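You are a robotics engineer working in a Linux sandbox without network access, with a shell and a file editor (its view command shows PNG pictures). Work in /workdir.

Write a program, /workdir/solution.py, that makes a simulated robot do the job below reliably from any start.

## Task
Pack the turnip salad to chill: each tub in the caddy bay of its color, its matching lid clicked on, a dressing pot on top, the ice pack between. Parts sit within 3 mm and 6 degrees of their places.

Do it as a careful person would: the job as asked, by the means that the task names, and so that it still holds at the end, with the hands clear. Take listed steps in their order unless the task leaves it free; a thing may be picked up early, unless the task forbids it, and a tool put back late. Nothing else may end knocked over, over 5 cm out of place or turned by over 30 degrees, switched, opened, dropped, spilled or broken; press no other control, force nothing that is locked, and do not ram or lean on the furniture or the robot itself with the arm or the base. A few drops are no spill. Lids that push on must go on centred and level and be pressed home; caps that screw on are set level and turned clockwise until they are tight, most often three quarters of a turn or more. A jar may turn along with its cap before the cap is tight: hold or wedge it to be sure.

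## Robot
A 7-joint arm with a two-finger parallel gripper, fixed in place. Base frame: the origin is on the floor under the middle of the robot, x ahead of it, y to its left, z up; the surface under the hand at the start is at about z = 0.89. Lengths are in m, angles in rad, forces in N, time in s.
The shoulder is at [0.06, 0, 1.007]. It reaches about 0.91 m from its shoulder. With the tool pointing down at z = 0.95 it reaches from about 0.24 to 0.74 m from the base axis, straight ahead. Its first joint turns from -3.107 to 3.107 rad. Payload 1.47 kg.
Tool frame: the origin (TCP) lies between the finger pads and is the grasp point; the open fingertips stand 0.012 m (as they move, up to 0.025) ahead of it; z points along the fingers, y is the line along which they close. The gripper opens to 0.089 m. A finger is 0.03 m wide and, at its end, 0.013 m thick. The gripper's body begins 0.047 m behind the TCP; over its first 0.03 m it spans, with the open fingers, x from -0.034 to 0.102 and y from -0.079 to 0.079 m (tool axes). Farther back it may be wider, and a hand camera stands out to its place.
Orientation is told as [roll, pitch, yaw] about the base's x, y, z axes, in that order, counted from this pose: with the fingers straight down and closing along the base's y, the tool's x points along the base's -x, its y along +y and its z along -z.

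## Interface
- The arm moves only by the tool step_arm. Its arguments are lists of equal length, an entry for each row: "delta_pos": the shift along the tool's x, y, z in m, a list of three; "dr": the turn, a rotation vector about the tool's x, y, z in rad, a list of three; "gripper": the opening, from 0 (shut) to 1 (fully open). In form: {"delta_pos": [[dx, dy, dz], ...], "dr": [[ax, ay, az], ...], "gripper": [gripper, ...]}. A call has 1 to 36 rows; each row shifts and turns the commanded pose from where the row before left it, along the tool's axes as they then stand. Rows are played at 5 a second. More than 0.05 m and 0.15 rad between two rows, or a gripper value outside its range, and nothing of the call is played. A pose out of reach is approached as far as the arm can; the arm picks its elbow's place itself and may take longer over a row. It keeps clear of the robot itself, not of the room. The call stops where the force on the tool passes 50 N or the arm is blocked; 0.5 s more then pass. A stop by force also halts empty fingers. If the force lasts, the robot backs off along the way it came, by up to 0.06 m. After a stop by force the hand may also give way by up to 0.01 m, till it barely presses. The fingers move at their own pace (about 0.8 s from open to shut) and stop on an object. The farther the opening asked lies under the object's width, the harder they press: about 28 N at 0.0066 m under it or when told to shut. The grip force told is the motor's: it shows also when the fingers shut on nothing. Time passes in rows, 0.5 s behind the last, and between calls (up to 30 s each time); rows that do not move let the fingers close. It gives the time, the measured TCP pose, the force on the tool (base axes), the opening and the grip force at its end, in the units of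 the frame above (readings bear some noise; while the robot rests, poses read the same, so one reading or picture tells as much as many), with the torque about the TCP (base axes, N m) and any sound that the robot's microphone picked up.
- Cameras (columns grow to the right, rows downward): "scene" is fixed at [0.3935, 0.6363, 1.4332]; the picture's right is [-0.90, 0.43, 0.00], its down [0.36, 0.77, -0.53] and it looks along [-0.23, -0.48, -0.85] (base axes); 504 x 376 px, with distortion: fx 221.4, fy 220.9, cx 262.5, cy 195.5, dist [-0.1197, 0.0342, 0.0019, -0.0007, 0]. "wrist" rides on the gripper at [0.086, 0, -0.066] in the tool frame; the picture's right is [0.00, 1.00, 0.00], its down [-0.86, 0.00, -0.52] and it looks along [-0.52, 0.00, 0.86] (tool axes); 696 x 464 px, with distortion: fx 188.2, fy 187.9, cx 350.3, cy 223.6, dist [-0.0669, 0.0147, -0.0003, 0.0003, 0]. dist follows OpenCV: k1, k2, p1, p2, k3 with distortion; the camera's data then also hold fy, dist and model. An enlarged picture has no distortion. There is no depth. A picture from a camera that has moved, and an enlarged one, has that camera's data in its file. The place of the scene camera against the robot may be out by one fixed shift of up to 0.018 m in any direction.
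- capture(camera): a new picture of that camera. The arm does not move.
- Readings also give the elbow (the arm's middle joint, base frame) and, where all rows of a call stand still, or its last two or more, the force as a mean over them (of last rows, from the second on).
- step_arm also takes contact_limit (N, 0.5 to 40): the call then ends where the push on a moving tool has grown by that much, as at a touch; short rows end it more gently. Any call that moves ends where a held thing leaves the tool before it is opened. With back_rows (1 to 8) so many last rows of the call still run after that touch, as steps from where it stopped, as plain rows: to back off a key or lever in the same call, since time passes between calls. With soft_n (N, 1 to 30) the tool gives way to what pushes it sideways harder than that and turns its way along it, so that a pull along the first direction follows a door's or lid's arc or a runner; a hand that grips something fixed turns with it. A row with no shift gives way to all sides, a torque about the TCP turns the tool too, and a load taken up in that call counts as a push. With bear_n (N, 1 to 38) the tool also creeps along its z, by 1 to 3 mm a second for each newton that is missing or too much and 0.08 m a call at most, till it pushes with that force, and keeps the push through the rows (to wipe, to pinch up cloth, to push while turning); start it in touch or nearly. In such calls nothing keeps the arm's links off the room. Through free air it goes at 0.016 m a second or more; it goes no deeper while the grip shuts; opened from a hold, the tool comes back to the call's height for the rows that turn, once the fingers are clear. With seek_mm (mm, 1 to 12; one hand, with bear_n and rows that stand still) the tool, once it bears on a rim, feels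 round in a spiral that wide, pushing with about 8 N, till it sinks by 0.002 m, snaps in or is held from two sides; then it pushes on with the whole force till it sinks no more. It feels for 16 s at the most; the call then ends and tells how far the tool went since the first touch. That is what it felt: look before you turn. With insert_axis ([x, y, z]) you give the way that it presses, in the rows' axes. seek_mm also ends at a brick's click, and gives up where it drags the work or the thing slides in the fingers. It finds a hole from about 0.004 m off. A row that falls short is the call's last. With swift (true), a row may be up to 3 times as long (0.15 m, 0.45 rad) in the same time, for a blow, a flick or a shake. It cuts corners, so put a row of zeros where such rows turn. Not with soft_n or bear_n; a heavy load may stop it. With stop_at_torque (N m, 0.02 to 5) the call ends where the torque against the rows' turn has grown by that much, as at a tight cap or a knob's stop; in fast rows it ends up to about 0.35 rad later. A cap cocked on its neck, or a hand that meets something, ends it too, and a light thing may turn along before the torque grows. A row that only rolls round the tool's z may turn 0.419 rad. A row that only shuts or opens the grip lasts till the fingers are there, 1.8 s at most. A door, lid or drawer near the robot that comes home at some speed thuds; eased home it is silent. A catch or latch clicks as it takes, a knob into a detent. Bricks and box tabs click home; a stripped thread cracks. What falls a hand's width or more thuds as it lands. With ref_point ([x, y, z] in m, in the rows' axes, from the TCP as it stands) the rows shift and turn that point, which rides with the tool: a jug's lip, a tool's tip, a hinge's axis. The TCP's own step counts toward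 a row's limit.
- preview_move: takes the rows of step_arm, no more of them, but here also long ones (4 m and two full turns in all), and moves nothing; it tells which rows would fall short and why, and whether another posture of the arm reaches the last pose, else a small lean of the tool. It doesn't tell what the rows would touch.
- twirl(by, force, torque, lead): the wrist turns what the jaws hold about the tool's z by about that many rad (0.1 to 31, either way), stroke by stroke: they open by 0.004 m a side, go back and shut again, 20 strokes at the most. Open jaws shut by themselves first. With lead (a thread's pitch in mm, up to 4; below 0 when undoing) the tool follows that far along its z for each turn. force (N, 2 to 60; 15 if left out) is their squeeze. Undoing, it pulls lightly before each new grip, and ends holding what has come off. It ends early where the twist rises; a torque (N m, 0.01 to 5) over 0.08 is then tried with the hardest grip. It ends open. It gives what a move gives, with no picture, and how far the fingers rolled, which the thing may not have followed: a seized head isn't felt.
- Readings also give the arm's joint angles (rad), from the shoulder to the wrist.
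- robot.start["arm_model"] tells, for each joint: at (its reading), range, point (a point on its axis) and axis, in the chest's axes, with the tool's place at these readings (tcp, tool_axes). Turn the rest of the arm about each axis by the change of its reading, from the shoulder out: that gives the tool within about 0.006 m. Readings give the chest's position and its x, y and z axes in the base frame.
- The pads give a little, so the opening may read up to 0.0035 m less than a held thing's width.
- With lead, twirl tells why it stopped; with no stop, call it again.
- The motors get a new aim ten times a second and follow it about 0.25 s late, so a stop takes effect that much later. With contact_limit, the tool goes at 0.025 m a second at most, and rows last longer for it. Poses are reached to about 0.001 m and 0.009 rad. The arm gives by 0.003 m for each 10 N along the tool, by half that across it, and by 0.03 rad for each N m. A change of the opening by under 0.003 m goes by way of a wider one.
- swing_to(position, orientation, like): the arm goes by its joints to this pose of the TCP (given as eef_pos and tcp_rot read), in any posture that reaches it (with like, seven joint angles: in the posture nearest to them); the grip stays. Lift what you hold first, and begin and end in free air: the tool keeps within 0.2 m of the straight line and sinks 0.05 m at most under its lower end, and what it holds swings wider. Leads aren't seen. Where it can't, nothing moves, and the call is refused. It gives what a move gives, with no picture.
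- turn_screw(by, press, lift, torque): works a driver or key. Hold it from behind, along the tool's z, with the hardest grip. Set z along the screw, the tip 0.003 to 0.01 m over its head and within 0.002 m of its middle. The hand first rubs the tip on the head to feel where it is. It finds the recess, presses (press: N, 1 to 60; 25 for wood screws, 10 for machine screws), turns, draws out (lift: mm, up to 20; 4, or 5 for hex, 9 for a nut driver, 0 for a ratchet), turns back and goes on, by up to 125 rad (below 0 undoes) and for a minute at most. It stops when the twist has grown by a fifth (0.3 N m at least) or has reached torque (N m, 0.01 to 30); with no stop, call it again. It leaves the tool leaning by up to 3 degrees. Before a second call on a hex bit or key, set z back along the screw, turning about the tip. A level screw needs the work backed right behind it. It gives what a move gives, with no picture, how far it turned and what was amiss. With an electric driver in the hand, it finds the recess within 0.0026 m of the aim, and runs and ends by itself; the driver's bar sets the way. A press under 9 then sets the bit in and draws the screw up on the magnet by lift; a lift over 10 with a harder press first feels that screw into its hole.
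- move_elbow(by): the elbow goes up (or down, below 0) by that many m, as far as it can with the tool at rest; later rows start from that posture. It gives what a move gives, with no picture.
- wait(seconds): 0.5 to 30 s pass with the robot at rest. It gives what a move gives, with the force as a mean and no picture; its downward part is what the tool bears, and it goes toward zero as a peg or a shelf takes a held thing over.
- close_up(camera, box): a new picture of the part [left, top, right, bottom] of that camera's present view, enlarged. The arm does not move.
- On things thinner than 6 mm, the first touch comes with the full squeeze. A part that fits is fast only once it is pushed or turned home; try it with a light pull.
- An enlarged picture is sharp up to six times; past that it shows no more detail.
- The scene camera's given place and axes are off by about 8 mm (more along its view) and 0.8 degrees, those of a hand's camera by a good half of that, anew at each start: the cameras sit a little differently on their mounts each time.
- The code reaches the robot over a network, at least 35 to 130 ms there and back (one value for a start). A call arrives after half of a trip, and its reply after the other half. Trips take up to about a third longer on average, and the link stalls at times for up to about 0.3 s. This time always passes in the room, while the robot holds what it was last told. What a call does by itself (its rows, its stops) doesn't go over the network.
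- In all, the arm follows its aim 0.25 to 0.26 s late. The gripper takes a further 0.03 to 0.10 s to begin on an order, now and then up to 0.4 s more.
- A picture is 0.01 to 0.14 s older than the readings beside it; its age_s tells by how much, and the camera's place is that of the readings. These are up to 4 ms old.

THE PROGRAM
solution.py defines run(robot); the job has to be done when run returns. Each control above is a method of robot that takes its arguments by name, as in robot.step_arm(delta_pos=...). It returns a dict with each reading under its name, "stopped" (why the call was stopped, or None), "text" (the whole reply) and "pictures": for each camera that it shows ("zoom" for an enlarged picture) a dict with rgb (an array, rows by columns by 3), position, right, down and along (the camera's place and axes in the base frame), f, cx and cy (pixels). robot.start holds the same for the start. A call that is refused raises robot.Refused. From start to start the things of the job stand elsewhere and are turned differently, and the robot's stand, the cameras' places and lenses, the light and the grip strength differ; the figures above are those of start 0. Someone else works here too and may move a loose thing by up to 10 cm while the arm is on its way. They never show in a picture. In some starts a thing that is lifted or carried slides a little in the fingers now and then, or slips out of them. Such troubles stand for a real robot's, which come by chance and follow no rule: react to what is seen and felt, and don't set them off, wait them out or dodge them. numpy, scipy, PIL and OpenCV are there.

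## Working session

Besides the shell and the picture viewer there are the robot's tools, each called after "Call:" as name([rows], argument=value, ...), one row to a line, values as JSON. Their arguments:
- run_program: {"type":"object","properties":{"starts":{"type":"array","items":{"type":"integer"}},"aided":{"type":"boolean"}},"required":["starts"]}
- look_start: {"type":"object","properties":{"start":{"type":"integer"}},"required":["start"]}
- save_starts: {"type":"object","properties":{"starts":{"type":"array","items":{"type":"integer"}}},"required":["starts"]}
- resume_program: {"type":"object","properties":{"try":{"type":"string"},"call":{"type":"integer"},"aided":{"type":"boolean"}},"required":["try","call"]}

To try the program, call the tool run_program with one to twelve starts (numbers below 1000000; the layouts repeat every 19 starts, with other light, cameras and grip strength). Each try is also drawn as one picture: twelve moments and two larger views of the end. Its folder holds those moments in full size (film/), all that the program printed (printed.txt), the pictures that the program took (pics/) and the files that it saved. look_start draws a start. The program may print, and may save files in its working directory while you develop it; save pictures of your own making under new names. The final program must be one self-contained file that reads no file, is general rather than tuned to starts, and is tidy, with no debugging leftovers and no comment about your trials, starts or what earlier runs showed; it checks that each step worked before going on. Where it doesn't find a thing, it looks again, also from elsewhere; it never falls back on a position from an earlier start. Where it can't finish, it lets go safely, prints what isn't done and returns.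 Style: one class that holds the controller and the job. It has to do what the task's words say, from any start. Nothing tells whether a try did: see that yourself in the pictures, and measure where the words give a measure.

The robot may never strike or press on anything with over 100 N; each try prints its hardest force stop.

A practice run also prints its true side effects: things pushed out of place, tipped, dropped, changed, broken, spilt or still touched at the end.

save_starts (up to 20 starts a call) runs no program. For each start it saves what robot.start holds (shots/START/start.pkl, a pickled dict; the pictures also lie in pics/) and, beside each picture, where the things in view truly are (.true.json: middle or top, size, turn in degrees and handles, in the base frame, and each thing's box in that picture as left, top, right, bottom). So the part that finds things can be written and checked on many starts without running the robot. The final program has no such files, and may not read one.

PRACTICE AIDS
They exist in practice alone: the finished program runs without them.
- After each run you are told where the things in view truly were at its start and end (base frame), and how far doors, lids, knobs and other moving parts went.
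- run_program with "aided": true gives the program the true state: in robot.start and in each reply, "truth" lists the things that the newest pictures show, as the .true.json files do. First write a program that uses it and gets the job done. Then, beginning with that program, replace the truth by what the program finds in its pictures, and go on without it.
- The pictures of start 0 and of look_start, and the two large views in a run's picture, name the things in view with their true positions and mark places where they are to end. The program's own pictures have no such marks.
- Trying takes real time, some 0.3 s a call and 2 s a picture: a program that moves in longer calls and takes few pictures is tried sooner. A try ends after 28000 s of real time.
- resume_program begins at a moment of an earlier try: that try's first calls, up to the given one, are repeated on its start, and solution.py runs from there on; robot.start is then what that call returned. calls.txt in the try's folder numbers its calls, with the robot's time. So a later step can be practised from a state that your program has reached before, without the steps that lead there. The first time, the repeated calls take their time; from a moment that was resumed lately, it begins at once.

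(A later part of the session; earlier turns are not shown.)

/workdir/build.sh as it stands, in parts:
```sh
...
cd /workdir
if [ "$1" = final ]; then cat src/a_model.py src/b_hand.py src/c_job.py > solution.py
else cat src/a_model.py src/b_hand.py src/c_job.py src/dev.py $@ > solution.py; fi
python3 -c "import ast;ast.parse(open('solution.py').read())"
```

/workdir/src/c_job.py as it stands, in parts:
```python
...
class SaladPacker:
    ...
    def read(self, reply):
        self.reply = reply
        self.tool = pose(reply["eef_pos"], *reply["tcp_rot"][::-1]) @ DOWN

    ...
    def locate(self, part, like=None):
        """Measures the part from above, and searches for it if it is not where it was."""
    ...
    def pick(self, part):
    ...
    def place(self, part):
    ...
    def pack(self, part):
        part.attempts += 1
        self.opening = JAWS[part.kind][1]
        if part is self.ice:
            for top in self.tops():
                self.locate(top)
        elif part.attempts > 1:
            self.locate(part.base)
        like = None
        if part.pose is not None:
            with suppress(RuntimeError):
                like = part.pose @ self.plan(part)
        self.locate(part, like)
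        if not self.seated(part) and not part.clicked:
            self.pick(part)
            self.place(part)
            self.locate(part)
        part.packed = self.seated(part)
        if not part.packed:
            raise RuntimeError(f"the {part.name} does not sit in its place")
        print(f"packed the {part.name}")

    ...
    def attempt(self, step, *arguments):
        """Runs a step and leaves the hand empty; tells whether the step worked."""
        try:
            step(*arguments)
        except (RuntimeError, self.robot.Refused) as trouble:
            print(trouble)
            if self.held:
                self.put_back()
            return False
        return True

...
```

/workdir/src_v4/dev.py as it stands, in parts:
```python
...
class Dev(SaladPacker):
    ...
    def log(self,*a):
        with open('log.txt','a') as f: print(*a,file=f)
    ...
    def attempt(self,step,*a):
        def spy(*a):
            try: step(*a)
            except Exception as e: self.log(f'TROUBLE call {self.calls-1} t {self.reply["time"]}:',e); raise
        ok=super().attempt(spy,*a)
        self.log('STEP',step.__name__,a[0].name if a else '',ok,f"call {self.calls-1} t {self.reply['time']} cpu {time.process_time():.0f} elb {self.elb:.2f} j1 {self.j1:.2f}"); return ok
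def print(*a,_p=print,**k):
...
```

```bash
cd /workdir; grep -v "discover" runs/018_start6/log.txt | cut -c1-220 | sed -n 1,175p
```

```text
  unwind [ 1.19 -0.88 -0.54  1.88 -0.46  2.02 -2.53] [-0.75 -0.69  0.35  1.91  0.23  1.88  2.74] 13.5 
  sights 20
  calib [-0.88 -3.92 -4.11  2.79  2.88 -6.24 -0.16] [0.33 0.69 0.97]
  unwind [ 1.26 -0.59 -1.05  2.04 -0.3   1.04 -0.49] [ 0.13 -0.23 -0.17  2.03  0.33  1.05 -0.96] 7.2 
  p9 update ice pack True sc 0.89 sp 0.23 z 0.8938 tilt 0.0 err [ 0.8 -0.1 -0.2] yaw 0.0 truetilt 0
STEP locate ice pack True call 25 t 61.9 cpu 19 elb 1.23 j1 1.26
STEP prepare  True call 25 t 61.9 cpu 19 elb 1.23 j1 1.26
  p10 update red tub True sc 1.00 sp 0.09 z 0.8938 tilt 0.0 err [ 0.  -0.1 -0.2] yaw 0.2 truetilt 0
  p12 update red bay True sc 1.00 sp 0.09 z 0.8990 tilt 0.0 err [-0.2 -0.   0. ] yaw 0.2 truetilt 0
  p13 grip red tub d [0.1 0.2 0.2] [ 0.1 -0.   0.2] pitch 0.0 err [-0.2  0.8 -0.1] yaw 0.2 truetilt 1
  lower True off [ 0.8  0.2 -0.5] F [-0.2, 0.7, -0.8] [-0.01, 0.01, 0.02]
  p14 update red tub True sc 0.98 sp 0.11 z 0.8990 tilt 0.0 err [ 0.3 -0.7  0. ] yaw -0.3 truetilt 0
STEP pack red tub True call 46 t 94.1 cpu 23 elb 1.23 j1 1.26
  p15 update yellow tub True sc 1.00 sp 0.09 z 0.8938 tilt 0.0 err [ 0.1  0.3 -0.2] yaw 0.1 truetilt 0
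TROUBLE call 48 t 97.4: found no free grasp on the yellow tub
STEP pack yellow tub False call 48 t 97.4 cpu 24 elb 1.23 j1 1.26
  p16 update green tub True sc 1.00 sp 0.09 z 0.8938 tilt 0.0 err [-0.2 -0.2 -0.2] yaw 0.1 truetilt 0
  p18 update green bay True sc 0.99 sp 0.09 z 0.8990 tilt 0.0 err [-0.2 -0.1  0. ] yaw 0.3 truetilt 0
  p19 grip green tub d [ 0.1 -0.   0.1] [-0.  -0.  -0.3] pitch 0.0 err [ 0.5  0.5 -0.3] yaw 0.5 truetilt 0
  lower True off [ 0.1 -0.1 -0.6] F [0.3, -0.2, -0.3] [0.01, -0.03, 0.05]
  p20 update green tub True sc 0.98 sp 0.09 z 0.8990 tilt 0.0 err [-0.1 -0.9  0. ] yaw 0.3 truetilt 0
STEP pack green tub True call 76 t 132.8 cpu 28 elb 1.23 j1 1.26
  p21 update blue tub True sc 1.00 sp 0.10 z 0.8938 tilt 0.0 err [-0.1 -0.4 -0.2] yaw 0.0 truetilt 0
  p23 update blue bay True sc 1.00 sp 0.09 z 0.8990 tilt 0.0 err [-0.4 -0.3  0. ] yaw 0.2 truetilt 0
  p24 grip blue tub d [-0.4  0.2  0.4] [-0.1 -0.2 -0.3] pitch -0.0 err [-0.2 -0.7 -0.7] yaw 0.4 truetilt 0
  lower True off [ 0.2  0.2 -0.5] F [0.4, -0.2, -0.3] [0.04, 0.01, 0.0]
  p25 update blue tub True sc 0.98 sp 0.10 z 0.8990 tilt 0.0 err [ 0.  -0.3  0. ] yaw -0.0 truetilt 0
STEP pack blue tub True call 102 t 169.9 cpu 32 elb 1.23 j1 1.26
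  p26 update yellow bay True sc 1.00 sp 0.10 z 0.8990 tilt 0.0 err [-0.8  0.1  0. ] yaw 0.3 truetilt 0
  p27 update yellow tub True sc 1.00 sp 0.09 z 0.8938 tilt 0.0 err [-0.2  0.3 -0.2] yaw 0.3 truetilt 0
  p29 update yellow bay True sc 1.00 sp 0.10 z 0.8990 tilt 0.0 err [-0.4 -0.3  0. ] yaw 0.2 truetilt 0
  p30 grip yellow tub d [-0.6  0.   0.5] [-0.  -0.1 -0.1] pitch 0.01 err [ 0.2  0.1 -1. ] yaw 0.4 truetilt 0
  lower True off [-0.2 -0.  -0.6] F [0.4, 0.6, 0.3] [-0.01, -0.04, 0.01]
  p31 update yellow tub True sc 0.85 sp 0.10 z 0.8990 tilt 0.0 err [-0.3 -0.2  0. ] yaw -0.2 truetilt 0
STEP pack yellow tub True call 136 t 213.9 cpu 37 elb 1.23 j1 1.26
  p32 update red lid True sc 0.96 sp 0.07 z 0.8938 tilt 0.0 err [ 0.5 -0.4  0.1] yaw 0.0 truetilt 0
  p34 update red tub True sc 0.99 sp 0.10 z 0.8990 tilt 0.0 err [ 0.  -0.3  0. ] yaw -0.1 truetilt 0
  p35 grip red lid d [-0.   0.3  0.2] [ 0.1 -0.1 -0. ] pitch 0.0 err [ 0.2 -0.5 -0.6] yaw 0.6 truetilt 0
[164 t252.1] [0.3733, 0.3682, 0.9792] [-3.9, -5.7, 15.5] 0.0376 ['heard: snap']
  lower True off [ 0.1 -0.  -0.5] F [-3.1, -2.5, 10.6] [-0.13, 0.18, -0.06]
  p36 update red lid True sc 1.00 sp 0.07 z 0.9430 tilt 0.0 err [ 0.6 -0.2 -0.7] yaw 0.1 truetilt 0
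STEP pack red lid True call 169 t 257.2 cpu 39 elb 1.18 j1 1.26
  p37 update yellow lid True sc 0.84 sp 0.08 z 0.8938 tilt 0.0 err [-0.4 -0.4  0.1] yaw 0.1 truetilt 0
  p39 update yellow tub True sc 0.91 sp 0.10 z 0.8990 tilt 0.0 err [-0.1  0.4  0. ] yaw -0.0 truetilt 0
  p40 grip yellow lid d [-0.1  0.4  0.4] [-0.2 -0.1  0.1] pitch 0.01 err [ 0.2 -0.7 -0.5] yaw -0.2 truetilt 0
[192 t292.4] [0.4501, 0.2906, 0.9784] [-3.8, -1.5, 14.9] 0.0375 ['heard: snap']
  lower True off [ 0.7  0.1 -0.5] F [-0.4, 0.2, 7.2] [-0.11, 0.19, -0.06]
  p41 update yellow lid True sc 0.88 sp 0.08 z 0.9430 tilt 0.0 err [-0.4  0.2 -0.7] yaw 0.3 truetilt 0
STEP pack yellow lid True call 197 t 297.5 cpu 47 elb 1.18 j1 1.26
  p42 update green lid True sc 0.99 sp 0.07 z 0.8938 tilt 0.0 err [ 0.  -0.4  0.1] yaw -0.0 truetilt 0
SHIFTED belief green lid
  p44 update green tub False sc 0.01 sp 10.00 z 0.8990 tilt 0.0 err [-12.9  62.9   0. ] yaw -8.2 truetilt 0
TROUBLE call 213 t 323.9: the green tub can't be made out
STEP pack green lid False call 217 t 335.3 cpu 52 elb 1.18 j1 1.27
  p48 update blue lid True sc 0.96 sp 0.07 z 0.8938 tilt 0.0 err [-0.3  0.2  0.1] yaw 0.1 truetilt 0
  p50 update blue tub False sc 0.01 sp 10.00 z 0.8990 tilt 0.0 err [-23.7  57.5   0. ] yaw -8.5 truetilt 0
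TROUBLE call 232 t 357.9: the blue tub can't be made out
STEP pack blue lid False call 236 t 369.0 cpu 56 elb 1.18 j1 1.27
  p54 update green tub False sc 0.00 sp 10.00 z 0.8990 tilt 0.0 err [-13.9  67.6   0. ] yaw -8.3 truetilt 0
  p56 update green tub True sc 1.00 sp 0.09 z 0.8990 tilt 0.0 err [ 0.7 -0.7  0. ] yaw 0.4 truetilt 0
  p57 update green lid True sc 0.98 sp 0.07 z 0.8938 tilt 0.0 err [-0.4  0.4  0.1] yaw 0.2 truetilt 0
  p59 update green tub True sc 1.00 sp 0.09 z 0.8990 tilt 0.0 err [-0.1 -0.6  0. ] yaw 0.5 truetilt 0
  p60 grip green lid d [0.3 0.4 0.4] [-0.1 -0.1 -0.1] pitch 0.01 err [ 0.2 -0.3 -0.7] yaw 0.4 truetilt 0
[263 t407.0] [0.2905, 0.2869, 0.9789] [-7.9, -6.1, 19.6] 0.0376 ['heard: snap']
  lower True off [ 0.8  0.7 -0.2] F [-2.5, -2.4, 7.9] [-0.1, 0.16, -0.04]
  p61 update green lid True sc 1.00 sp 0.07 z 0.9430 tilt 0.0 err [-0.1  0.3 -0.7] yaw 0.4 truetilt 0
STEP pack green lid True call 268 t 412.1 cpu 59 elb 1.18 j1 1.27
  p62 update blue tub True sc 1.00 sp 0.10 z 0.8990 tilt 0.0 err [0.1 0.  0. ] yaw -0.0 truetilt 0
  p63 update blue lid True sc 0.92 sp 0.07 z 0.8938 tilt 0.0 err [ 0.4 -0.6  0.1] yaw 0.1 truetilt 0
  p65 update blue tub True sc 1.00 sp 0.11 z 0.8990 tilt 0.0 err [0.3 0.1 0. ] yaw 0.1 truetilt 0
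  p66 grip blue lid d [-0.4  0.5  0.5] [-0.3 -0.2 -0.1] pitch 0.01 err [-0.7 -0.5 -1.2] yaw 0.1 truetilt 0
[292 t441.4] [0.3674, 0.2082, 0.9793] [-2.6, -1.3, 12.4] 0.0373 ['heard: snap']
  lower True off [ 0.  -0.1 -0.4] F [0.1, 0.8, 4.2] [-0.08, 0.14, 0.02]
  p67 update blue lid True sc 1.00 sp 0.07 z 0.9430 tilt 0.0 err [ 0.2 -0.1 -0.7] yaw 0.0 truetilt 0
STEP pack blue lid True call 297 t 446.7 cpu 62 elb 1.18 j1 1.27
  p68 update pot for the red lid True sc 1.00 sp 0.09 z 0.8938 tilt 0.0 err [ 0.4  0.1 -0.2] yaw 0.0 truetilt 0
  p70 update red lid True sc 0.99 sp 0.07 z 0.9430 tilt 0.0 err [ 0.2 -0.3 -0.7] yaw 0.0 truetilt 0
  p71 grip pot for the red lid d [-0.2  0.3  0.5] [-0.1 -0.3  0. ] pitch -0.0 err [-0.4 -0.2 -0.3] yaw 0.0 truetilt 0
  lower True off [-0.8  0.4 -0. ] F [0.8, 0.2, 1.1] [0.02, 0.01, 0.01]
  p72 update pot for the red lid True sc 1.00 sp 0.09 z 0.9536 tilt 0.0 err [-0.5  0.5 -0.4] yaw 0.0 truetilt 0
STEP pack pot for the red lid True call 322 t 480.4 cpu 68 elb 1.18 j1 1.27
  p73 update pot for the yellow lid True sc 1.00 sp 0.09 z 0.8938 tilt 0.0 err [-0.1 -0.3 -0.2] yaw 0.0 truetilt 0
  p75 update yellow lid True sc 0.89 sp 0.08 z 0.9430 tilt 0.0 err [-0.3 -0.3 -0.7] yaw 0.4 truetilt 0
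  p76 grip pot for the yellow lid d [-0.2  0.3  0.2] [-0.1 -0.4  0. ] pitch 0.0 err [ 0.3 -0.2 -0. ] yaw 0.0 truetilt 0
  lower True off [0.3 0.2 0.3] F [0.0, 0.4, 0.5] [-0.03, 0.03, 0.02]
  p77 update pot for the yellow lid True sc 0.99 sp 0.10 z 0.9536 tilt 0.0 err [-0.2  0.3 -0.4] yaw 0.0 truetilt 0
STEP pack pot for the yellow lid True call 348 t 517.4 cpu 76 elb 1.18 j1 1.27
  p78 update pot for the green lid True sc 1.00 sp 0.10 z 0.8938 tilt 0.0 err [-0.4  0.7 -0.2] yaw 0.0 truetilt 0
SHIFTED belief pot for the green lid
  TRUTH moved stoneware caddy [0.37, 0.288, 0.905] [0.385, 0.263, 0.905] -33.0 0 call 360
  TRUTH moved red salad tub [0.373, 0.368, 0.925] [0.372, 0.341, 0.925] -33.0 0 call 360
  TRUTH moved yellow salad tub [0.45, 0.291, 0.925] [0.462, 0.283, 0.925] -33.0 0 call 360
  TRUTH moved green salad tub [0.291, 0.286, 0.925] [0.307, 0.234, 0.954] -16.0 51 call 360
  TRUTH moved blue salad tub [0.367, 0.208, 0.925] [0.401, 0.184, 0.925] -33.0 0 call 360
  TRUTH moved red tub lid [0.373, 0.368, 0.954] [0.372, 0.341, 0.954] -33.0 0 call 360
  TRUTH moved yellow tub lid [0.45, 0.291, 0.954] [0.462, 0.283, 0.954] -33.0 0 call 360
  TRUTH moved green tub lid [0.291, 0.286, 0.954] [0.322, 0.218, 0.972] -16.0 51 call 360
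  TRUTH moved blue tub lid [0.367, 0.208, 0.954] [0.401, 0.184, 0.954] -32.0 0 call 360
  p80 update green lid False sc 0.00 sp 10.00 z 0.9430 tilt 0.0 err [ 26.   74.6 -18.7] yaw -22.8 truetilt 51
  TRUTH moved green salad tub [0.307, 0.234, 0.954] [0.293, 0.254, 0.938] -33.0 18 call 362
  TRUTH moved green tub lid [0.322, 0.218, 0.972] [0.301, 0.249, 0.965] -33.0 18 call 362
  p82 update green lid False sc 0.27 sp 0.28 z 0.9430 tilt 0.0 err [-10.5   4.1 -11.7] yaw 2.2 truetilt 18
TROUBLE call 364 t 543.8: the green lid can't be made out
STEP pack pot for the green lid False call 368 t 552.0 cpu 86 elb 1.18 j1 1.27
  p83 update pot for the blue lid True sc 1.00 sp 0.10 z 0.8938 tilt 0.0 err [ 0.3 -0.1 -0.2] yaw 0.0 truetilt 0
  TRUTH moved green salad tub [0.295, 0.253, 0.938] [0.309, 0.243, 0.934] -33.0 31 call 377
  TRUTH moved green tub lid [0.302, 0.248, 0.965] [0.301, 0.231, 0.959] -33.0 31 call 377
  p85 update blue lid True sc 0.98 sp 0.07 z 0.9430 tilt 0.0 err [ 0.5 -0.3 -0.7] yaw -0.1 truetilt 0
  p86 grip pot for the blue lid d [-1.1  0.2  0.3] [-0.1 -1.1 -0. ] pitch 0.0 err [ 0.2 -0.8 -0.4] yaw 0.0 truetilt 0
  lower True off [ 0.2  0.4 -0.2] F [0.3, -0.3, 0.9] [-0.02, 0.03, 0.0]
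  p87 update pot for the blue lid True sc 1.00 sp 0.09 z 0.9536 tilt 0.0 err [ 0.1 -0.6 -0.4] yaw 0.0 truetilt 0
STEP pack pot for the blue lid True call 392 t 581.7 cpu 90 elb 1.18 j1 1.27
  p88 update green lid False sc 0.17 sp 0.34 z 0.9430 tilt 0.0 err [ 6.9 14.5 -5.7] yaw 0.1 truetilt 31
  p90 update green lid False sc 0.18 sp 0.33 z 0.9430 tilt 0.0 err [ 6.8 12.9 -5.7] yaw 0.1 truetilt 31
TROUBLE call 398 t 590.3: the green lid can't be made out
STEP pack pot for the green lid False call 398 t 590.3 cpu 94 elb 1.18 j1 1.27
  p91 update green lid False sc 0.18 sp 0.37 z 0.9430 tilt 0.0 err [ 6.5 13.8 -5.7] yaw 0.2 truetilt 31
  p93 update green lid False sc 0.19 sp 0.35 z 0.9430 tilt 0.0 err [ 6.6 12.8 -5.7] yaw 0.1 truetilt 31
TROUBLE call 404 t 599.7: the green lid can't be made out
STEP pack pot for the green lid False call 404 t 599.7 cpu 97 elb 1.18 j1 1.27
  p94 update green lid False sc 0.19 sp 0.27 z 0.9430 tilt 0.0 err [ 4.8 10.9 -5.7] yaw 6.7 truetilt 31
  p96 update green lid False sc 0.18 sp 0.31 z 0.9430 tilt 0.0 err [ 6.8 13.5 -5.7] yaw 0.2 truetilt 31
TROUBLE call 410 t 608.8: the green lid can't be made out
STEP pack pot for the green lid False call 410 t 608.8 cpu 101 elb 1.18 j1 1.27
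  p97 update green lid False sc 0.18 sp 0.42 z 0.9430 tilt 0.0 err [ 6.5 13.3 -5.7] yaw 0.1 truetilt 31
  p99 update green lid False sc 0.21 sp 0.31 z 0.9430 tilt 0.0 err [ 6.9 13.3 -5.7] yaw 0.0 truetilt 31
TROUBLE call 416 t 617.9: the green lid can't be made out
STEP pack pot for the green lid False call 416 t 617.9 cpu 105 elb 1.18 j1 1.27
  p100 update green lid False sc 0.20 sp 0.32 z 0.9430 tilt 0.0 err [ 6.8 13.3 -5.7] yaw 0.1 truetilt 31
  p102 update green lid False sc 0.18 sp 0.33 z 0.9430 tilt 0.0 err [ 6.5 14.  -5.7] yaw 0.1 truetilt 31
TROUBLE call 422 t 627.6: the green lid can't be made out
STEP pack pot for the green lid False call 422 t 627.6 cpu 109 elb 1.18 j1 1.27
  p103 update red lid True sc 1.00 sp 0.07 z 0.9430 tilt 0.0 err [ 0.4  0.3 -0.7] yaw 0.2 truetilt 0
  p104 update yellow lid True sc 0.93 sp 0.07 z 0.9430 tilt 0.0 err [ 0.2 -0.5 -0.7] yaw 0.5 truetilt 0
  p105 update green lid False sc 0.18 sp 0.39 z 0.9430 tilt 0.0 err [ 6.4 13.6 -5.7] yaw 0.1 truetilt 31
  p107 update green lid False sc 0.18 sp 0.31 z 0.9430 tilt 0.0 err [ 6.6 13.4 -5.7] yaw 0.2 truetilt 31
TROUBLE call 432 t 641.6: the green lid can't be made out
STEP pack ice pack False call 432 t 641.6 cpu 113 elb 1.18 j1 1.27
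  p108 update red lid True sc 1.00 sp 0.07 z 0.9430 tilt 0.0 err [ 0.5  0.2 -0.7] yaw 0.2 truetilt 0
  p109 update yellow lid True sc 0.93 sp 0.07 z 0.9430 tilt 0.0 err [ 0.6 -0.5 -0.7] yaw 0.5 truetilt 0
  p110 update green lid False sc 0.18 sp 0.45 z 0.9430 tilt 0.0 err [ 6.4 13.3 -5.7] yaw 0.1 truetilt 31
  p112 update green lid False sc 0.20 sp 0.30 z 0.9430 tilt 0.0 err [10.2 10.9 -5.7] yaw -0.0 truetilt 31
TROUBLE call 442 t 656.5: the green lid can't be made out
STEP pack ice pack False call 442 t 656.5 cpu 118 elb 1.18 j1 1.27
  p113 update red lid True sc 1.00 sp 0.07 z 0.9430 tilt 0.0 err [ 0.5  0.1 -0.7] yaw 0.1 truetilt 0
  p114 update yellow lid True sc 0.94 sp 0.07 z 0.9430 tilt 0.0 err [ 0.7 -0.6 -0.7] yaw 0.5 truetilt 0
  p115 update green lid False sc 0.18 sp 0.33 z 0.9430 tilt 0.0 err [ 6.9 13.2 -5.7] yaw 0.2 truetilt 31
  p117 update green lid False sc 0.19 sp 0.31 z 0.9430 tilt 0.0 err [10.1 11.1 -5.7] yaw 0.1 truetilt 31
TROUBLE call 452 t 670.8: the green lid can't be made out
STEP pack ice pack False call 452 t 670.8 cpu 123 elb 1.18 j1 1.27
  p118 update red lid True sc 1.00 sp 0.07 z 0.9430 tilt 0.0 err [-0.  -0.1 -0.7] yaw 0.3 truetilt 0
  p119 update yellow lid True sc 0.94 sp 0.07 z 0.9430 tilt 0.0 err [ 0.3 -0.3 -0.7] yaw 0.6 truetilt 0
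  p120 update green lid False sc 0.19 sp 0.39 z 0.9430 tilt 0.0 err [ 6.9 13.4 -5.7] yaw 0.1 truetilt 31
  p122 update green lid False sc 0.18 sp 0.31 z 0.9430 tilt 0.0 err [ 7.  13.2 -5.7] yaw 0.2 truetilt 31
TROUBLE call 462 t 686.6: the green lid can't be made out
STEP pack ice pack False call 462 t 686.6 cpu 128 elb 1.18 j1 1.27
  p123 update red lid True sc 1.00 sp 0.07 z 0.9430 tilt 0.0 err [ 0.2  0.2 -0.7] yaw 0.2 truetilt 0
  p124 update yellow lid True sc 0.93 sp 0.07 z 0.9430 tilt 0.0 err [ 0.4 -0.4 -0.7] yaw 0.5 truetilt 0
  p125 update green lid False sc 0.19 sp 0.31 z 0.9430 tilt 0.0 err [ 6.8 13.1 -5.7] yaw 0.0 truetilt 31
  p127 update green lid False sc 0.19 sp 0.26 z 0.9430 tilt 0.0 err [ 6.8 13.1 -5.7] yaw 0.1 truetilt 31
TROUBLE call 472 t 701.4: the green lid can't be made out
STEP pack ice pack False call 472 t 701.4 cpu 133 elb 1.18 j1 1.27
  p128 update red lid True sc 1.00 sp 0.07 z 0.9430 tilt 0.0 err [ 0.3  0.1 -0.7] yaw 0.2 truetilt 0
  p129 update yellow lid True sc 0.94 sp 0.07 z 0.9430 tilt 0.0 err [ 0.3 -0.3 -0.7] yaw 0.5 truetilt 0
  p130 update green lid False sc 0.18 sp 0.34 z 0.9430 tilt 0.0 err [ 6.7 13.6 -5.7] yaw 0.2 truetilt 31
  p132 update green lid False sc 0.19 sp 0.32 z 0.9430 tilt 0.0 err [ 9.9 11.3 -5.7] yaw 0.1 truetilt 31
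TROUBLE call 482 t 716.7: the green lid can't be made out
STEP pack ice pack False call 482 t 716.7 cpu 139 elb 1.18 j1 1.27
  p133 update pot for the red lid True sc 1.00 sp 0.09 z 0.9536 tilt 0.0 err [ 0.   0.4 -0.4] yaw 0.0 truetilt 0
  p134 update pot for the yellow lid True sc 0.99 sp 0.10 z 0.9536 tilt 0.0 err [ 0.5 -0.6 -0.4] yaw 0.0 truetilt 0
  p135 update pot for the blue lid True sc 1.00 sp 0.09 z 0.9536 tilt 0.0 err [-0.1 -0.6 -0.4] yaw 0.0 truetilt 0
STEP inspect  True call 488 t 723.0 cpu 139 elb 1.18 j1 1.27
STEP withdraw  True call 489 t 724.8 cpu 139 elb 1.18 j1 1.27
```

View /workdir/runs/018_start6/film.png

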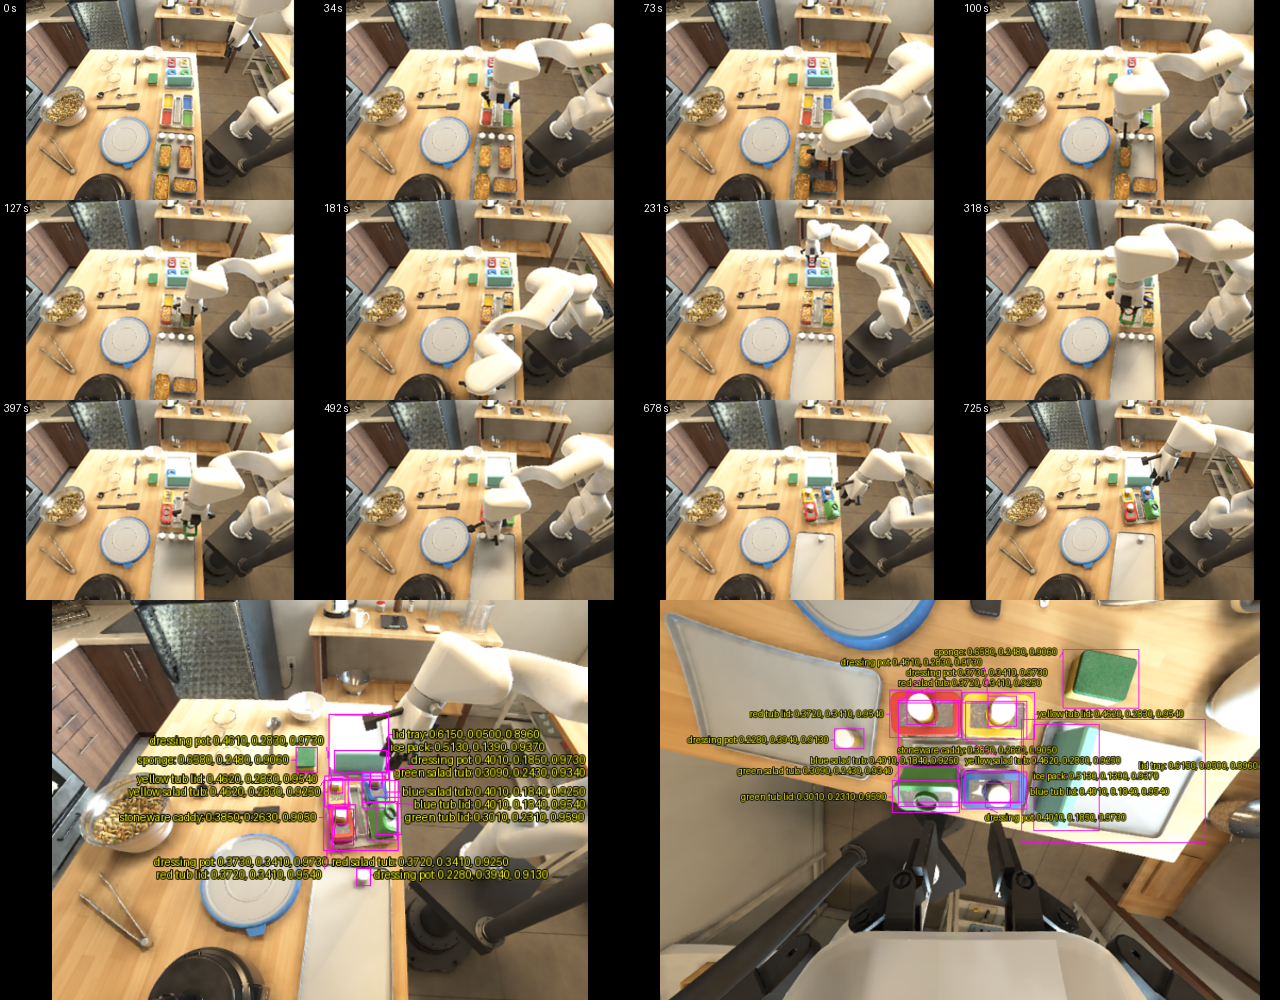

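```bash
cd /workdir; for f in runs/0*/log.txt; do n=$(grep -c -E "slipped|TRUTH moved|has moved|left the tool|no longer" $f); [ $n -gt 0 ] && { echo "== $f"; grep -E "slipped|TRUTH moved|has moved|thud" $f | cut -c1-200 | head -6; }; done 2>/dev/null | grep -v "018_start6" | head -120
```

```text
== runs/014_start10/log.txt
TROUBLE call 84 t 121.4: the yellow tub has moved
TROUBLE call 90 t 127.5: the yellow tub has moved
TROUBLE call 94 t 130.7: the yellow tub has moved
TROUBLE call 98 t 133.8: the yellow tub has moved
== runs/014_start8/log.txt
TROUBLE call 75 t 109.7: the yellow tub has moved
TROUBLE call 79 t 114.4: the yellow tub has moved
TROUBLE call 83 t 119.1: the yellow tub has moved
TROUBLE call 87 t 123.6: the yellow tub has moved
== runs/015_start11/log.txt
TROUBLE call 98 t 142.8: the blue tub slipped out of the fingers
TROUBLE call 254 t 354.1: the pot for the yellow lid has moved
== runs/015_start14/log.txt
  TRUTH moved red tub lid [0.852, -0.048, 0.904] [0.822, -0.05, 0.904] -44.0 0 call 136
TROUBLE call 351 t 462.9: the ice pack slipped out of the fingers
== runs/015_start16/log.txt
TROUBLE call 401 t 546.1: the ice pack has moved
TROUBLE call 413 t 563.1: the ice pack has moved
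TROUBLE call 425 t 577.3: the ice pack has moved
TROUBLE call 437 t 591.1: the ice pack has moved
== runs/016_start6/log.txt
TROUBLE call 396 t 555.6: the ice pack has moved
TROUBLE call 408 t 568.6: the ice pack has moved
TROUBLE call 422 t 584.3: the ice pack has moved
== runs/016_start8/log.txt
TROUBLE call 298 t 429.8: the pot for the blue lid has moved
== runs/017_start48/log.txt
TROUBLE call 75 t 125.4: the green tub slipped out of the fingers
== runs/018_start48/log.txt
TROUBLE call 34 t 65.4: the red tub slipped out of the fingers
TROUBLE call 354 t 494.9: the ice pack slipped out of the fingers
  TRUTH moved stoneware caddy [0.37, 0.288, 0.905] [0.385, 0.263, 0.905] -33.0 0 call 360
  TRUTH moved red salad tub [0.373, 0.368, 0.925] [0.372, 0.341, 0.925] -33.0 0 call 360
  TRUTH moved yellow salad tub [0.45, 0.291, 0.925] [0.462, 0.283, 0.925] -33.0 0 call 360
  TRUTH moved green salad tub [0.291, 0.286, 0.925] [0.307, 0.234, 0.954] -16.0 51 call 360
  TRUTH moved blue salad tub [0.367, 0.208, 0.925] [0.401, 0.184, 0.925] -33.0 0 call 360
  TRUTH moved red tub lid [0.373, 0.368, 0.954] [0.372, 0.341, 0.954] -33.0 0 call 360
```

```bash
cd /workdir; grep -B4 -A5 "slipped" runs/018_start48/log.txt | cut -c1-260
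```

```text
STEP prepare  True call 20 t 47.2 cpu 20 elb 1.25 j1 1.29
  unwind [ 0.93  0.2  -0.78  1.78  0.51  0.9  -0.87] [ 0.59  0.14 -0.41  1.69  0.37  0.96 -0.76] 2.9 
  p10 update red tub True sc 0.99 sp 0.09 z 0.8939 tilt 0.0 err [-0.3 -0.  -0.1] yaw 0.4 truetilt 0
[34 t65.4] [0.362, 0.4621, 1.0062] [1.2, -1.3, 0.0] 0.0 ['stopped in row 7: the held thing left the tool; the commanded pose is now the measured one']
TROUBLE call 34 t 65.4: the red tub slipped out of the fingers
STEP pack red tub False call 34 t 65.4 cpu 21 elb 1.25 j1 1.29
  p12 update yellow tub True sc 0.95 sp 0.09 z 0.8939 tilt 0.0 err [ 0.1 -0.2 -0.1] yaw 0.2 truetilt 0
SHIFTED belief yellow tub
  p14 update yellow bay False sc 0.00 sp 10.00 z 0.8991 tilt 0.0 err [  7.2 -40.3   0.1] yaw 6.2 truetilt 0
  p15 discover red bay [0.537 0.409 0.899] err [-0.9  0.7  0.1] yaw 0.4 truetilt 0
--
  p85 update green lid True sc 1.00 sp 0.07 z 0.9431 tilt 0.0 err [ 0.5  0.4 -0.6] yaw 0.5 truetilt 0
  p86 update blue lid True sc 1.00 sp 0.07 z 0.9431 tilt 0.0 err [ 0.4  0.1 -0.6] yaw 0.6 truetilt 0
  p87 update ice pack True sc 0.99 sp 0.16 z 0.8939 tilt 0.0 err [ 0.3 -0.3 -0.1] yaw -0.1 truetilt 0
[354 t494.9] [0.6652, 0.2147, 1.0609] [-0.3, 1.0, 0.4] 0.0 ['stopped in row 7: the held thing left the tool; the commanded pose is now the measured one']
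TROUBLE call 354 t 494.9: the ice pack slipped out of the fingers
STEP pack ice pack False call 354 t 494.9 cpu 78 elb 1.13 j1 1.66
  p89 update red lid True sc 1.00 sp 0.08 z 0.9431 tilt 0.0 err [ 0.1 -0.6 -0.6] yaw 0.7 truetilt 0
  p90 update yellow lid True sc 0.97 sp 0.07 z 0.9431 tilt 0.0 err [-0.5 -0.2 -0.6] yaw 0.1 truetilt 0
  p91 update green lid True sc 1.00 sp 0.07 z 0.9431 tilt 0.0 err [ 0.8  0.2 -0.6] yaw 0.5 truetilt 0
  p92 update blue lid True sc 1.00 sp 0.08 z 0.9431 tilt 0.0 err [ 0.3  0.2 -0.6] yaw 0.6 truetilt 0
```

```bash
cd /workdir; grep -E "red tub|ice pack" runs/018_start48/log.txt | cut -c1-200; for r in 015_start11 015_start14 017_start48; do echo == $r; grep -B2 -A14 slipped runs/$r/log.txt | grep -E "left the tool|slipped|blue tub|ice pack|green tub" | cut -c1-200 | head -9; done; ls runs | wc -l
```

```text
  p6 discover ice pack [0.675 0.205 0.894] err [ 1.4 -0.1 -0.1] yaw -0.2 truetilt 0
  p7 discover red tub [0.322 0.482 0.894] err [ 0.4 -0.9 -0.1] yaw 0.4 truetilt 0
  p9 update ice pack True sc 0.99 sp 0.15 z 0.8939 tilt 0.0 err [ 0.3 -0.3 -0.1] yaw -0.1 truetilt 0
STEP locate ice pack True call 20 t 47.2 cpu 20 elb 1.25 j1 1.29
  p10 update red tub True sc 0.99 sp 0.09 z 0.8939 tilt 0.0 err [-0.3 -0.  -0.1] yaw 0.4 truetilt 0
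TROUBLE call 34 t 65.4: the red tub slipped out of the fingers
STEP pack red tub False call 34 t 65.4 cpu 21 elb 1.25 j1 1.29
  p26 update red tub False sc 0.22 sp 1.59 z 0.8939 tilt 0.0 err [ 30.5 -27.9  -0.1] yaw 0.1 truetilt 0
  p27 discover red tub [0.319 0.484 0.894] err [-0.2 -0.3 -0.1] yaw 0.3 truetilt 0
  p28 update red tub True sc 0.99 sp 0.09 z 0.8939 tilt 0.0 err [ 0.4  0.4 -0.1] yaw -0.2 truetilt 0
  p31 grip red tub d [ 0.4  0.2 -0.1] [ 0.1  0.1 -0.1] pitch 0.0 err [0.3 0.1 0.3] yaw 0.5 truetilt 0
  p32 update red tub True sc 1.00 sp 0.09 z 0.8991 tilt 0.0 err [ 0.6 -0.8  0.1] yaw 0.7 truetilt 0
STEP pack red tub True call 106 t 175.6 cpu 40 elb 1.18 j1 1.29
  p41 update red tub True sc 1.00 sp 0.16 z 0.8991 tilt 0.0 err [ 0.7 -0.8  0.1] yaw 0.6 truetilt 0
  p87 update ice pack True sc 0.99 sp 0.16 z 0.8939 tilt 0.0 err [ 0.3 -0.3 -0.1] yaw -0.1 truetilt 0
TROUBLE call 354 t 494.9: the ice pack slipped out of the fingers
STEP pack ice pack False call 354 t 494.9 cpu 78 elb 1.13 j1 1.66
  p93 update ice pack False sc 0.25 sp 0.29 z 0.8939 tilt 0.0 err [-8.5  6.  -0.1] yaw 8.8 truetilt 0
  p94 discover ice pack [0.675 0.203 0.894] err [ 0.2 -1.  -0.1] yaw -0.1 truetilt 0
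  p95 update ice pack True sc 0.98 sp 0.21 z 0.8939 tilt 0.0 err [ 0.2 -0.4 -0.1] yaw -0.1 truetilt 0
  p97 grip ice pack d [-0.   0.1 -0.6] [-0. -0. -0.] pitch 0.0 err [-0.3 -0.   0.6] yaw 0.6 truetilt 1
  p98 update ice pack True sc 0.99 sp 0.16 z 0.8991 tilt 0.0 err [-0.  -0.2  0.1] yaw 0.1 truetilt 0
STEP pack ice pack True call 386 t 534.9 cpu 85 elb 1.13 j1 1.66
  p103 update ice pack True sc 0.93 sp 0.17 z 0.8991 tilt 0.0 err [-0.3 -0.4  0.1] yaw 0.2 truetilt 0
== 015_start11
  p25 update blue tub True sc 1.00 sp 0.09 z 0.8941 tilt 0.0 err [0.2 0.1 0.1] yaw -0.3 truetilt 0
[98 t142.8] [0.0106, 0.4952, 1.0419] [0.3, -0.4, 1.5] 0.0001 ['stopped in row 7: the held thing left the tool; the commanded pose is now the measured one']
TROUBLE call 98 t 142.8: the blue tub slipped out of the fingers
STEP pack blue tub False call 98 t 142.8 cpu 23 elb 1.21 j1 1.46
  p27 update blue tub True sc 1.00 sp 0.09 z 0.8941 tilt 0.0 err [ 0.1 -0.4  0.1] yaw -0.1 truetilt 0
  p30 grip blue tub d [-0.6  0.1  0.5] [-0.2 -0.4  0.1] pitch 0.0 err [0.1 0.  0. ] yaw -0.3 truetilt 0
  p31 update blue tub True sc 1.00 sp 0.10 z 0.8993 tilt 0.0 err [-0.1 -0.4  0.3] yaw 0.0 truetilt 0
STEP pack blue tub True call 116 t 169.9 cpu 27 elb 1.21 j1 1.46
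== 015_start14
  p76 update ice pack True sc 1.00 sp 0.28 z 0.8939 tilt 0.0 err [ 0.   0.2 -0.1] yaw -0.4 truetilt 0
[351 t462.9] [0.6448, 0.0899, 1.0879] [0.9, 1.7, 0.3] 0.0 ['stopped in row 7: the held thing left the tool; the commanded pose is now the measured one']
TROUBLE call 351 t 462.9: the ice pack slipped out of the fingers
STEP pack ice pack False call 351 t 462.9 cpu 67 elb 1.14 j1 2.09
  p82 update ice pack True sc 0.99 sp 0.30 z 0.8939 tilt 0.0 err [ 0.6 -0.3 -0.1] yaw 0.1 truetilt 0
  p84 grip ice pack d [-0.8 -0.4  2.3] [0.1 0.2 0. ] pitch -0.0 err [-0.2 -0.6  0.5] yaw -0.4 truetilt 0
  p85 update ice pack True sc 1.00 sp 0.25 z 0.8991 tilt 0.0 err [0.2 0.3 0.1] yaw -0.1 truetilt 0
STEP pack ice pack True call 379 t 498.3 cpu 73 elb 1.14 j1 2.09
== 017_start48
  p22 update green tub True sc 1.00 sp 0.09 z 0.8944 tilt 0.0 err [-0.9 -0.3  0.4] yaw 0.1 truetilt 0
[75 t125.4] [0.4282, 0.4609, 1.0125] [2.4, -1.1, 0.9] 0.0 ['stopped in row 9: the held thing left the tool; the commanded pose is now the measured one']
TROUBLE call 75 t 125.4: the green tub slipped out of the fingers
STEP pack green tub False call 75 t 125.4 cpu 26 elb 1.18 j1 1.29
  p24 update blue tub True sc 1.00 sp 0.09 z 0.8944 tilt 0.0 err [-0.  -0.7  0.4] yaw -0.0 truetilt 0
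  p27 grip blue tub d [ 0.4 -0.  -0.1] [-0.1  0.1 -0. ] pitch 0.01 err [ 0.2 -0.1  0.7] yaw 0.3 truetilt 0
  p28 update blue tub True sc 1.00 sp 0.09 z 0.8996 tilt 0.0 err [-0.3 -0.3  0.6] yaw 0.3 truetilt 0
STEP pack blue tub True call 106 t 164.2 cpu 30 elb 1.18 j1 1.29
  p30 update green tub False sc 0.05 sp 5.50 z 0.8944 tilt 0.0 err [ 42.9 -92.4   0.4] yaw -3.3 truetilt 0
47
```

```bash
cd /workdir; python3 - <<'EOF'
p='src/c_job.py'; s=open(p).read()
old='''            self.pick(part)
            self.place(part)
            self.locate(part)
'''
new='''            if self.attempt(self.pick, part):
                self.attempt(self.place, part)
            self.locate(part)
'''
assert old in s; s=s.replace(old,new)
old='''        """Runs a step and leaves the hand empty; tells whether the step worked."""'''
new='''        """Runs a step; tells whether it worked, and empties the hand if it did not."""'''
assert old in s; s=s.replace(old,new)
open(p,'w').write(s)
p='src/dev.py'; s=open(p).read()
s=s.replace("        self.log('STEP',step","        if not (ok and step.__name__ in ('pick','place')): self.log('STEP',step")
open(p,'w').write(s)
EOF
tail -8 src/dev.py; ./build.sh; python3 --version
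```

```text
            try: step(*a)
            except Exception as e: self.log(f'TROUBLE call {self.calls-1} t {self.reply["time"]}:',e); raise
        ok=super().attempt(spy,*a)
        if not (ok and step.__name__ in ('pick','place')): self.log('STEP',step.__name__,a[0].name if a else '',ok,f"call {self.calls-1} t {self.reply['time']} cpu {time.process_time():.0f} elb {self.elb:.2f} j1 {self.j1:.2f}"); return ok
def print(*a,_p=print,**k):
    if not (a and str(a[0]).startswith('packed the')): _p(*a,**k)
def run(robot):
    Dev(robot).run()
Python 3.13.15
```

Call:
run_program(starts=[115,136,159,180,201,222,242,262,283,291,320,341], aided=true)

```text
start 115: the program ran to its end; ended at 2537 s after 1241 calls; force stops 1, the hardest at 59 N; side effects: salad tub red on the floor; salad tub yellow on the floor; salad tub green on the floor; salad tub blue on the floor; ice pack on the floor; salad tub blue was dropped, not set down; picture: runs/019_start115/film.png
truly, at the start (base frame, m): stoneware caddy middle [0.43, 0.346, 0.905], turned -41.0 degrees; red salad tub middle [0.216, 0.518, 0.92], turned -43.0 degrees; dressing pot middle [0.252, 0.436, 0.913], turned 63.0 degrees; yellow salad tub middle [0.188, 0.676, 0.92], turned -44.0 degrees; dressing pot middle [0.302, 0.464, 0.913], turned -45.0 degrees; green salad tub middle [0.281, 0.583, 0.92], turned -45.0 degrees; dressing pot middle [0.335, 0.497, 0.913], turned -45.0 degrees; blue salad tub middle [0.123, 0.611, 0.92], turned -46.0 degrees; dressing pot middle [0.368, 0.531, 0.913], turned -45.0 degrees; ice pack middle [0.566, 0.242, 0.937], turned 45.0 degrees; red tub lid middle [0.762, 0.094, 0.904], turned 129.0 degrees; yellow tub lid middle [0.698, 0.043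, 0.904], turned -45.0 degrees; green tub lid middle [0.603, 0.139, 0.904], turned -44.0 degrees; blue tub lid middle [0.669, 0.205, 0.904], turned -43.0 degrees; tub tray middle [0.225, 0.574, 0.896], turned -45.0 degrees
truly, at the end (base frame, m): stoneware caddy middle [0.43, 0.346, 0.905], turned -41.0 degrees; red salad tub middle [0.003, -0.616, 0.028], turned 175.0 degrees; dressing pot middle [0.252, 0.436, 0.913], turned 63.0 degrees; yellow salad tub middle [0.607, -0.211, 0.026], turned 111.0 degrees; dressing pot middle [0.302, 0.464, 0.913], turned -45.0 degrees; green salad tub middle [0.722, 0.465, 0.028], turned 105.0 degrees; dressing pot middle [0.335, 0.497, 0.913], turned -45.0 degrees; blue salad tub middle [0.48, 0.216, 0.026], turned 177.0 degrees; dressing pot middle [0.368, 0.531, 0.913], turned -45.0 degrees; ice pack middle [0.102, 0.43, 0.011], turned 131.0 degrees; red tub lid middle [0.762, 0.094, 0.904], turned 129.0 degrees; yellow tub lid middle [0.698, 0.043, 0.904], turned -45.0 degrees; green tub lid middle [0.603, 0.139, 0.904], turned -44.0 degrees; blue tub lid middle [0.669, 0.205, 0.904], turned -43.0 degrees; tub tray middle [0.225, 0.574, 0.896], turned -45.0 degrees; salad bowl lid middle [0.476, 0.686, 0.9], turned 155.0 degrees
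truly, parts that move: processor speed dial turns from 0 (shut) to 100 (open) degrees: 0 at the start, 0 to 0 on the way, 0 at the end
the red tub slipped out of the fingers
the arm stopped on its way: out of reach
the arm stopped on its way: out of reach
the arm stopped on its way: out of reach
the arm stopped on its way: out of reach
found no free grasp on the yellow tub
the yellow tub does not sit in its place
the arm stopped on its way: out of reach
the blue tub slipped out of the fingers
the arm stopped on its way: out of reach
the arm stopped on its way: out of reach
the arm stopped on its way: out of reach
the arm stopped on its way: out of reach
the arm stopped on its way: out of reach
the yellow tub slipped out of the fingers
the arm stopped on its way: out of reach
the arm stopped on its way: out of reach
the arm stopped on its way: out of reach
found no free grasp on the yellow tub
the yellow tub does not sit in its place
the green tub slipped out of the fingers
the arm stopped on its way: out of reach
the arm stopped on its way: out of reach
the yellow tub slipped out of the fingers
the arm stopped on its way: out of reach
the arm stopped on its way: out of reach
the ice pack slipped out of the fingers
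the arm stopped on its way: out of reach
the arm stopped on its way: out of reach
the arm stopped on its way: out of reach
the arm stopped on its way: out of reach
the arm stopped on its way: out of reach
not packed: red tub, yellow tub, green tub, blue tub, red lid, yellow lid, green lid, blue lid, pot for the red lid, pot for the yellow lid, pot for the green lid, pot for the blue lid, ice pack

start 136: the program ran to its end; ended at 3461 s after 1573 calls; force stops 0; side effects: none; picture: runs/019_start136/film.png
truly, at the start (base frame, m): stoneware caddy middle [0.334, 0.323, 0.905], turned -45.0 degrees; red salad tub middle [0.091, 0.488, 0.92], turned -42.0 degrees; dressing pot middle [0.145, 0.402, 0.913], turned -44.0 degrees; yellow salad tub middle [0.06, 0.646, 0.92], turned -43.0 degrees; dressing pot middle [0.177, 0.436, 0.913], turned -44.0 degrees; green salad tub middle [0.154, 0.555, 0.92], turned -44.0 degrees; dressing pot middle [0.21, 0.47, 0.913], turned -44.0 degrees; blue salad tub middle [-0.004, 0.579, 0.92], turned -45.0 degrees; dressing pot middle [0.243, 0.504, 0.913], turned -44.0 degrees; ice pack middle [0.481, 0.157, 0.937], turned 51.0 degrees; red tub lid middle [0.693, 0.046, 0.904], turned -40.0 degrees; yellow tub lid middle [0.634, -0.027, 0.904], turned -39.0 degrees; green tub lid middle [0.529, 0.058, 0.904], turned -38.0 degrees; blue tub lid middle [0.588, 0.131, 0.904], turned -37.0 degrees; tub tray middle [0.099, 0.544, 0.896], turned -44.0 degrees
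truly, at the end (base frame, m): stoneware caddy middle [0.334, 0.323, 0.905], turned -45.0 degrees; red salad tub middle [0.092, 0.489, 0.92], turned -42.0 degrees; dressing pot middle [0.145, 0.402, 0.913], turned -44.0 degrees; yellow salad tub middle [0.061, 0.644, 0.92], turned -43.0 degrees; dressing pot middle [0.177, 0.436, 0.913], turned -44.0 degrees; green salad tub middle [0.151, 0.554, 0.92], turned -43.0 degrees; dressing pot middle [0.21, 0.47, 0.913], turned -44.0 degrees; blue salad tub middle [-0.003, 0.583, 0.92], turned -45.0 degrees; dressing pot middle [0.243, 0.504, 0.913], turned -44.0 degrees; ice pack middle [0.16, -0.062, 0.089], turned 61.0 degrees; red tub lid middle [0.693, 0.046, 0.904], turned -40.0 degrees; yellow tub lid middle [0.634, -0.027, 0.904], turned -39.0 degrees; green tub lid middle [0.529, 0.058, 0.904], turned -38.0 degrees; blue tub lid middle [0.588, 0.131, 0.904], turned -37.0 degrees; sponge middle [0.622, 0.283, 0.906]; tub tray middle [0.099, 0.545, 0.896], turned -44.0 degrees
truly, parts that move: processor speed dial turns from 0 (shut) to 100 (open) degrees: 0 at the start, 0 to 0 on the way, 0 at the end; processor spindle turns from 0 (shut) to 360 (open) degrees: 0 at the start, 0 to 0 on the way, 0 at the end
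the red tub is nowhere to be seen
the yellow tub is nowhere to be seen
the green tub is nowhere to be seen
the blue tub is nowhere to be seen
the red tub is nowhere to be seen
the yellow tub is nowhere to be seen
the green tub is nowhere to be seen
the blue tub is nowhere to be seen
the red tub is nowhere to be seen
the yellow tub is nowhere to be seen
the green tub is nowhere to be seen
the blue tub is nowhere to be seen
the red tub is nowhere to be seen
the yellow tub is nowhere to be seen
the green tub is nowhere to be seen
the blue tub is nowhere to be seen
the red tub is nowhere to be seen
the yellow tub is nowhere to be seen
the green tub is nowhere to be seen
the blue tub is nowhere to be seen
the red tub is nowhere to be seen
the yellow tub is nowhere to be seen
the green tub is nowhere to be seen
the blue tub is nowhere to be seen
the ice pack slipped out of the fingers
the arm stopped on its way: out of reach
the arm stopped on its way: stopped in row 16: the arm was blocked (forearm on something outside); the commanded pose is now the measured one
the arm stopped on its way: stopped in row 3: the arm was blocked (forearm on something outside); the commanded pose is now the measured one
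the arm stopped on its way: out of reach
the arm stopped on its way: stopped in row 4: the arm was blocked (upper arm on something outside); the commanded pose is now the measured one
not packed: red tub, yellow tub, green tub, blue tub, red lid, yellow lid, green lid, blue lid, pot for the red lid, pot for the yellow lid, pot for the green lid, pot for the blue lid, ice pack

start 159: the program ran to its end; ended at 1169 s after 627 calls; force stops 0; side effects: salad tub red on the floor; salad tub yellow on the floor; salad tub green on the floor; salad tub red was dropped, not set down; salad tub yellow was dropped, not set down; salad tub green was dropped, not set down; picture: runs/019_start159/film.png
truly, at the start (base frame, m): stoneware caddy middle [0.503, 0.288, 0.905], turned -43.0 degrees; red salad tub middle [0.286, 0.448, 0.92], turned -43.0 degrees; dressing pot middle [0.339, 0.36, 0.913], turned -45.0 degrees; yellow salad tub middle [0.259, 0.605, 0.92], turned -44.0 degrees; dressing pot middle [0.372, 0.394, 0.913], turned -45.0 degrees; green salad tub middle [0.351, 0.513, 0.92], turned -45.0 degrees; dressing pot middle [0.405, 0.427, 0.913], turned -45.0 degrees; blue salad tub middle [0.194, 0.54, 0.92], turned -46.0 degrees; dressing pot middle [0.439, 0.46, 0.913], turned -45.0 degrees; ice pack middle [0.654, 0.148, 0.937], turned 46.0 degrees; red tub lid middle [0.854, 0.018, 0.904], turned -45.0 degrees; yellow tub lid middle [0.789, -0.049, 0.904], turned -44.0 degrees; green tub lid middle [0.692, 0.045, 0.904], turned -43.0 degrees; blue tub lid middle [0.758, 0.112, 0.904], turned -42.0 degrees; tub tray middle [0.295, 0.504, 0.896], turned -45.0 degrees
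truly, at the end (base frame, m): stoneware caddy middle [0.503, 0.288, 0.905], turned -43.0 degrees; dressing pot middle [0.346, 0.367, 0.913], turned -45.0 degrees; dressing pot middle [0.373, 0.394, 0.913], turned -45.0 degrees; dressing pot middle [0.406, 0.428, 0.913], turned -45.0 degrees; blue salad tub middle [0.194, 0.542, 0.92], turned -45.0 degrees; dressing pot middle [0.439, 0.461, 0.913], turned -45.0 degrees; ice pack middle [0.658, 0.146, 0.937], turned 46.0 degrees; red tub lid middle [0.854, 0.018, 0.904], turned -45.0 degrees; yellow tub lid middle [0.789, -0.049, 0.904], turned -44.0 degrees; green tub lid middle [0.692, 0.045, 0.904], turned -43.0 degrees; blue tub lid middle [0.758, 0.112, 0.904], turned -42.0 degrees; tub tray middle [0.296, 0.505, 0.896], turned -45.0 degrees; sponge middle [0.799, 0.248, 0.906]; lid tray middle [0.751, 0.054, 0.896], turned -44.0 degrees
truly, parts that move: processor speed dial turns from 0 (shut) to 100 (open) degrees: 0 at the start, 0 to 0 on the way, 0 at the end; safety pin slides from 0 (shut) to 5 (open) mm: -0 at the start, -0 to -0 on the way, -0 at the end
the red tub slipped out of the fingers
the yellow tub is nowhere to be seen
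the green tub is nowhere to be seen
the blue tub is nowhere to be seen
the arm stopped on its way: out of reach
the arm stopped on its way: out of reach
the arm stopped on its way: out of reach
the arm stopped on its way: out of reach
the arm stopped on its way: out of reach
the arm stopped on its way: out of reach
the arm stopped on its way: out of reach
the arm stopped on its way: out of reach
the arm stopped on its way: out of reach
the arm stopped on its way: out of reach
the green tub slipped out of the fingers
the blue tub is nowhere to be seen
the arm stopped on its way: out of reach
the arm stopped on its way: out of reach
the arm stopped on its way: out of reach
the arm stopped on its way: out of reach
the arm stopped on its way: out of reach
the arm stopped on its way: out of reach
the arm stopped on its way: out of reach
the arm stopped on its way: out of reach
the arm stopped on its way: out of reach
the arm stopped on its way: out of reach
the arm stopped on its way: out of reach
the arm stopped on its way: out of reach
the arm stopped on its way: out of reach
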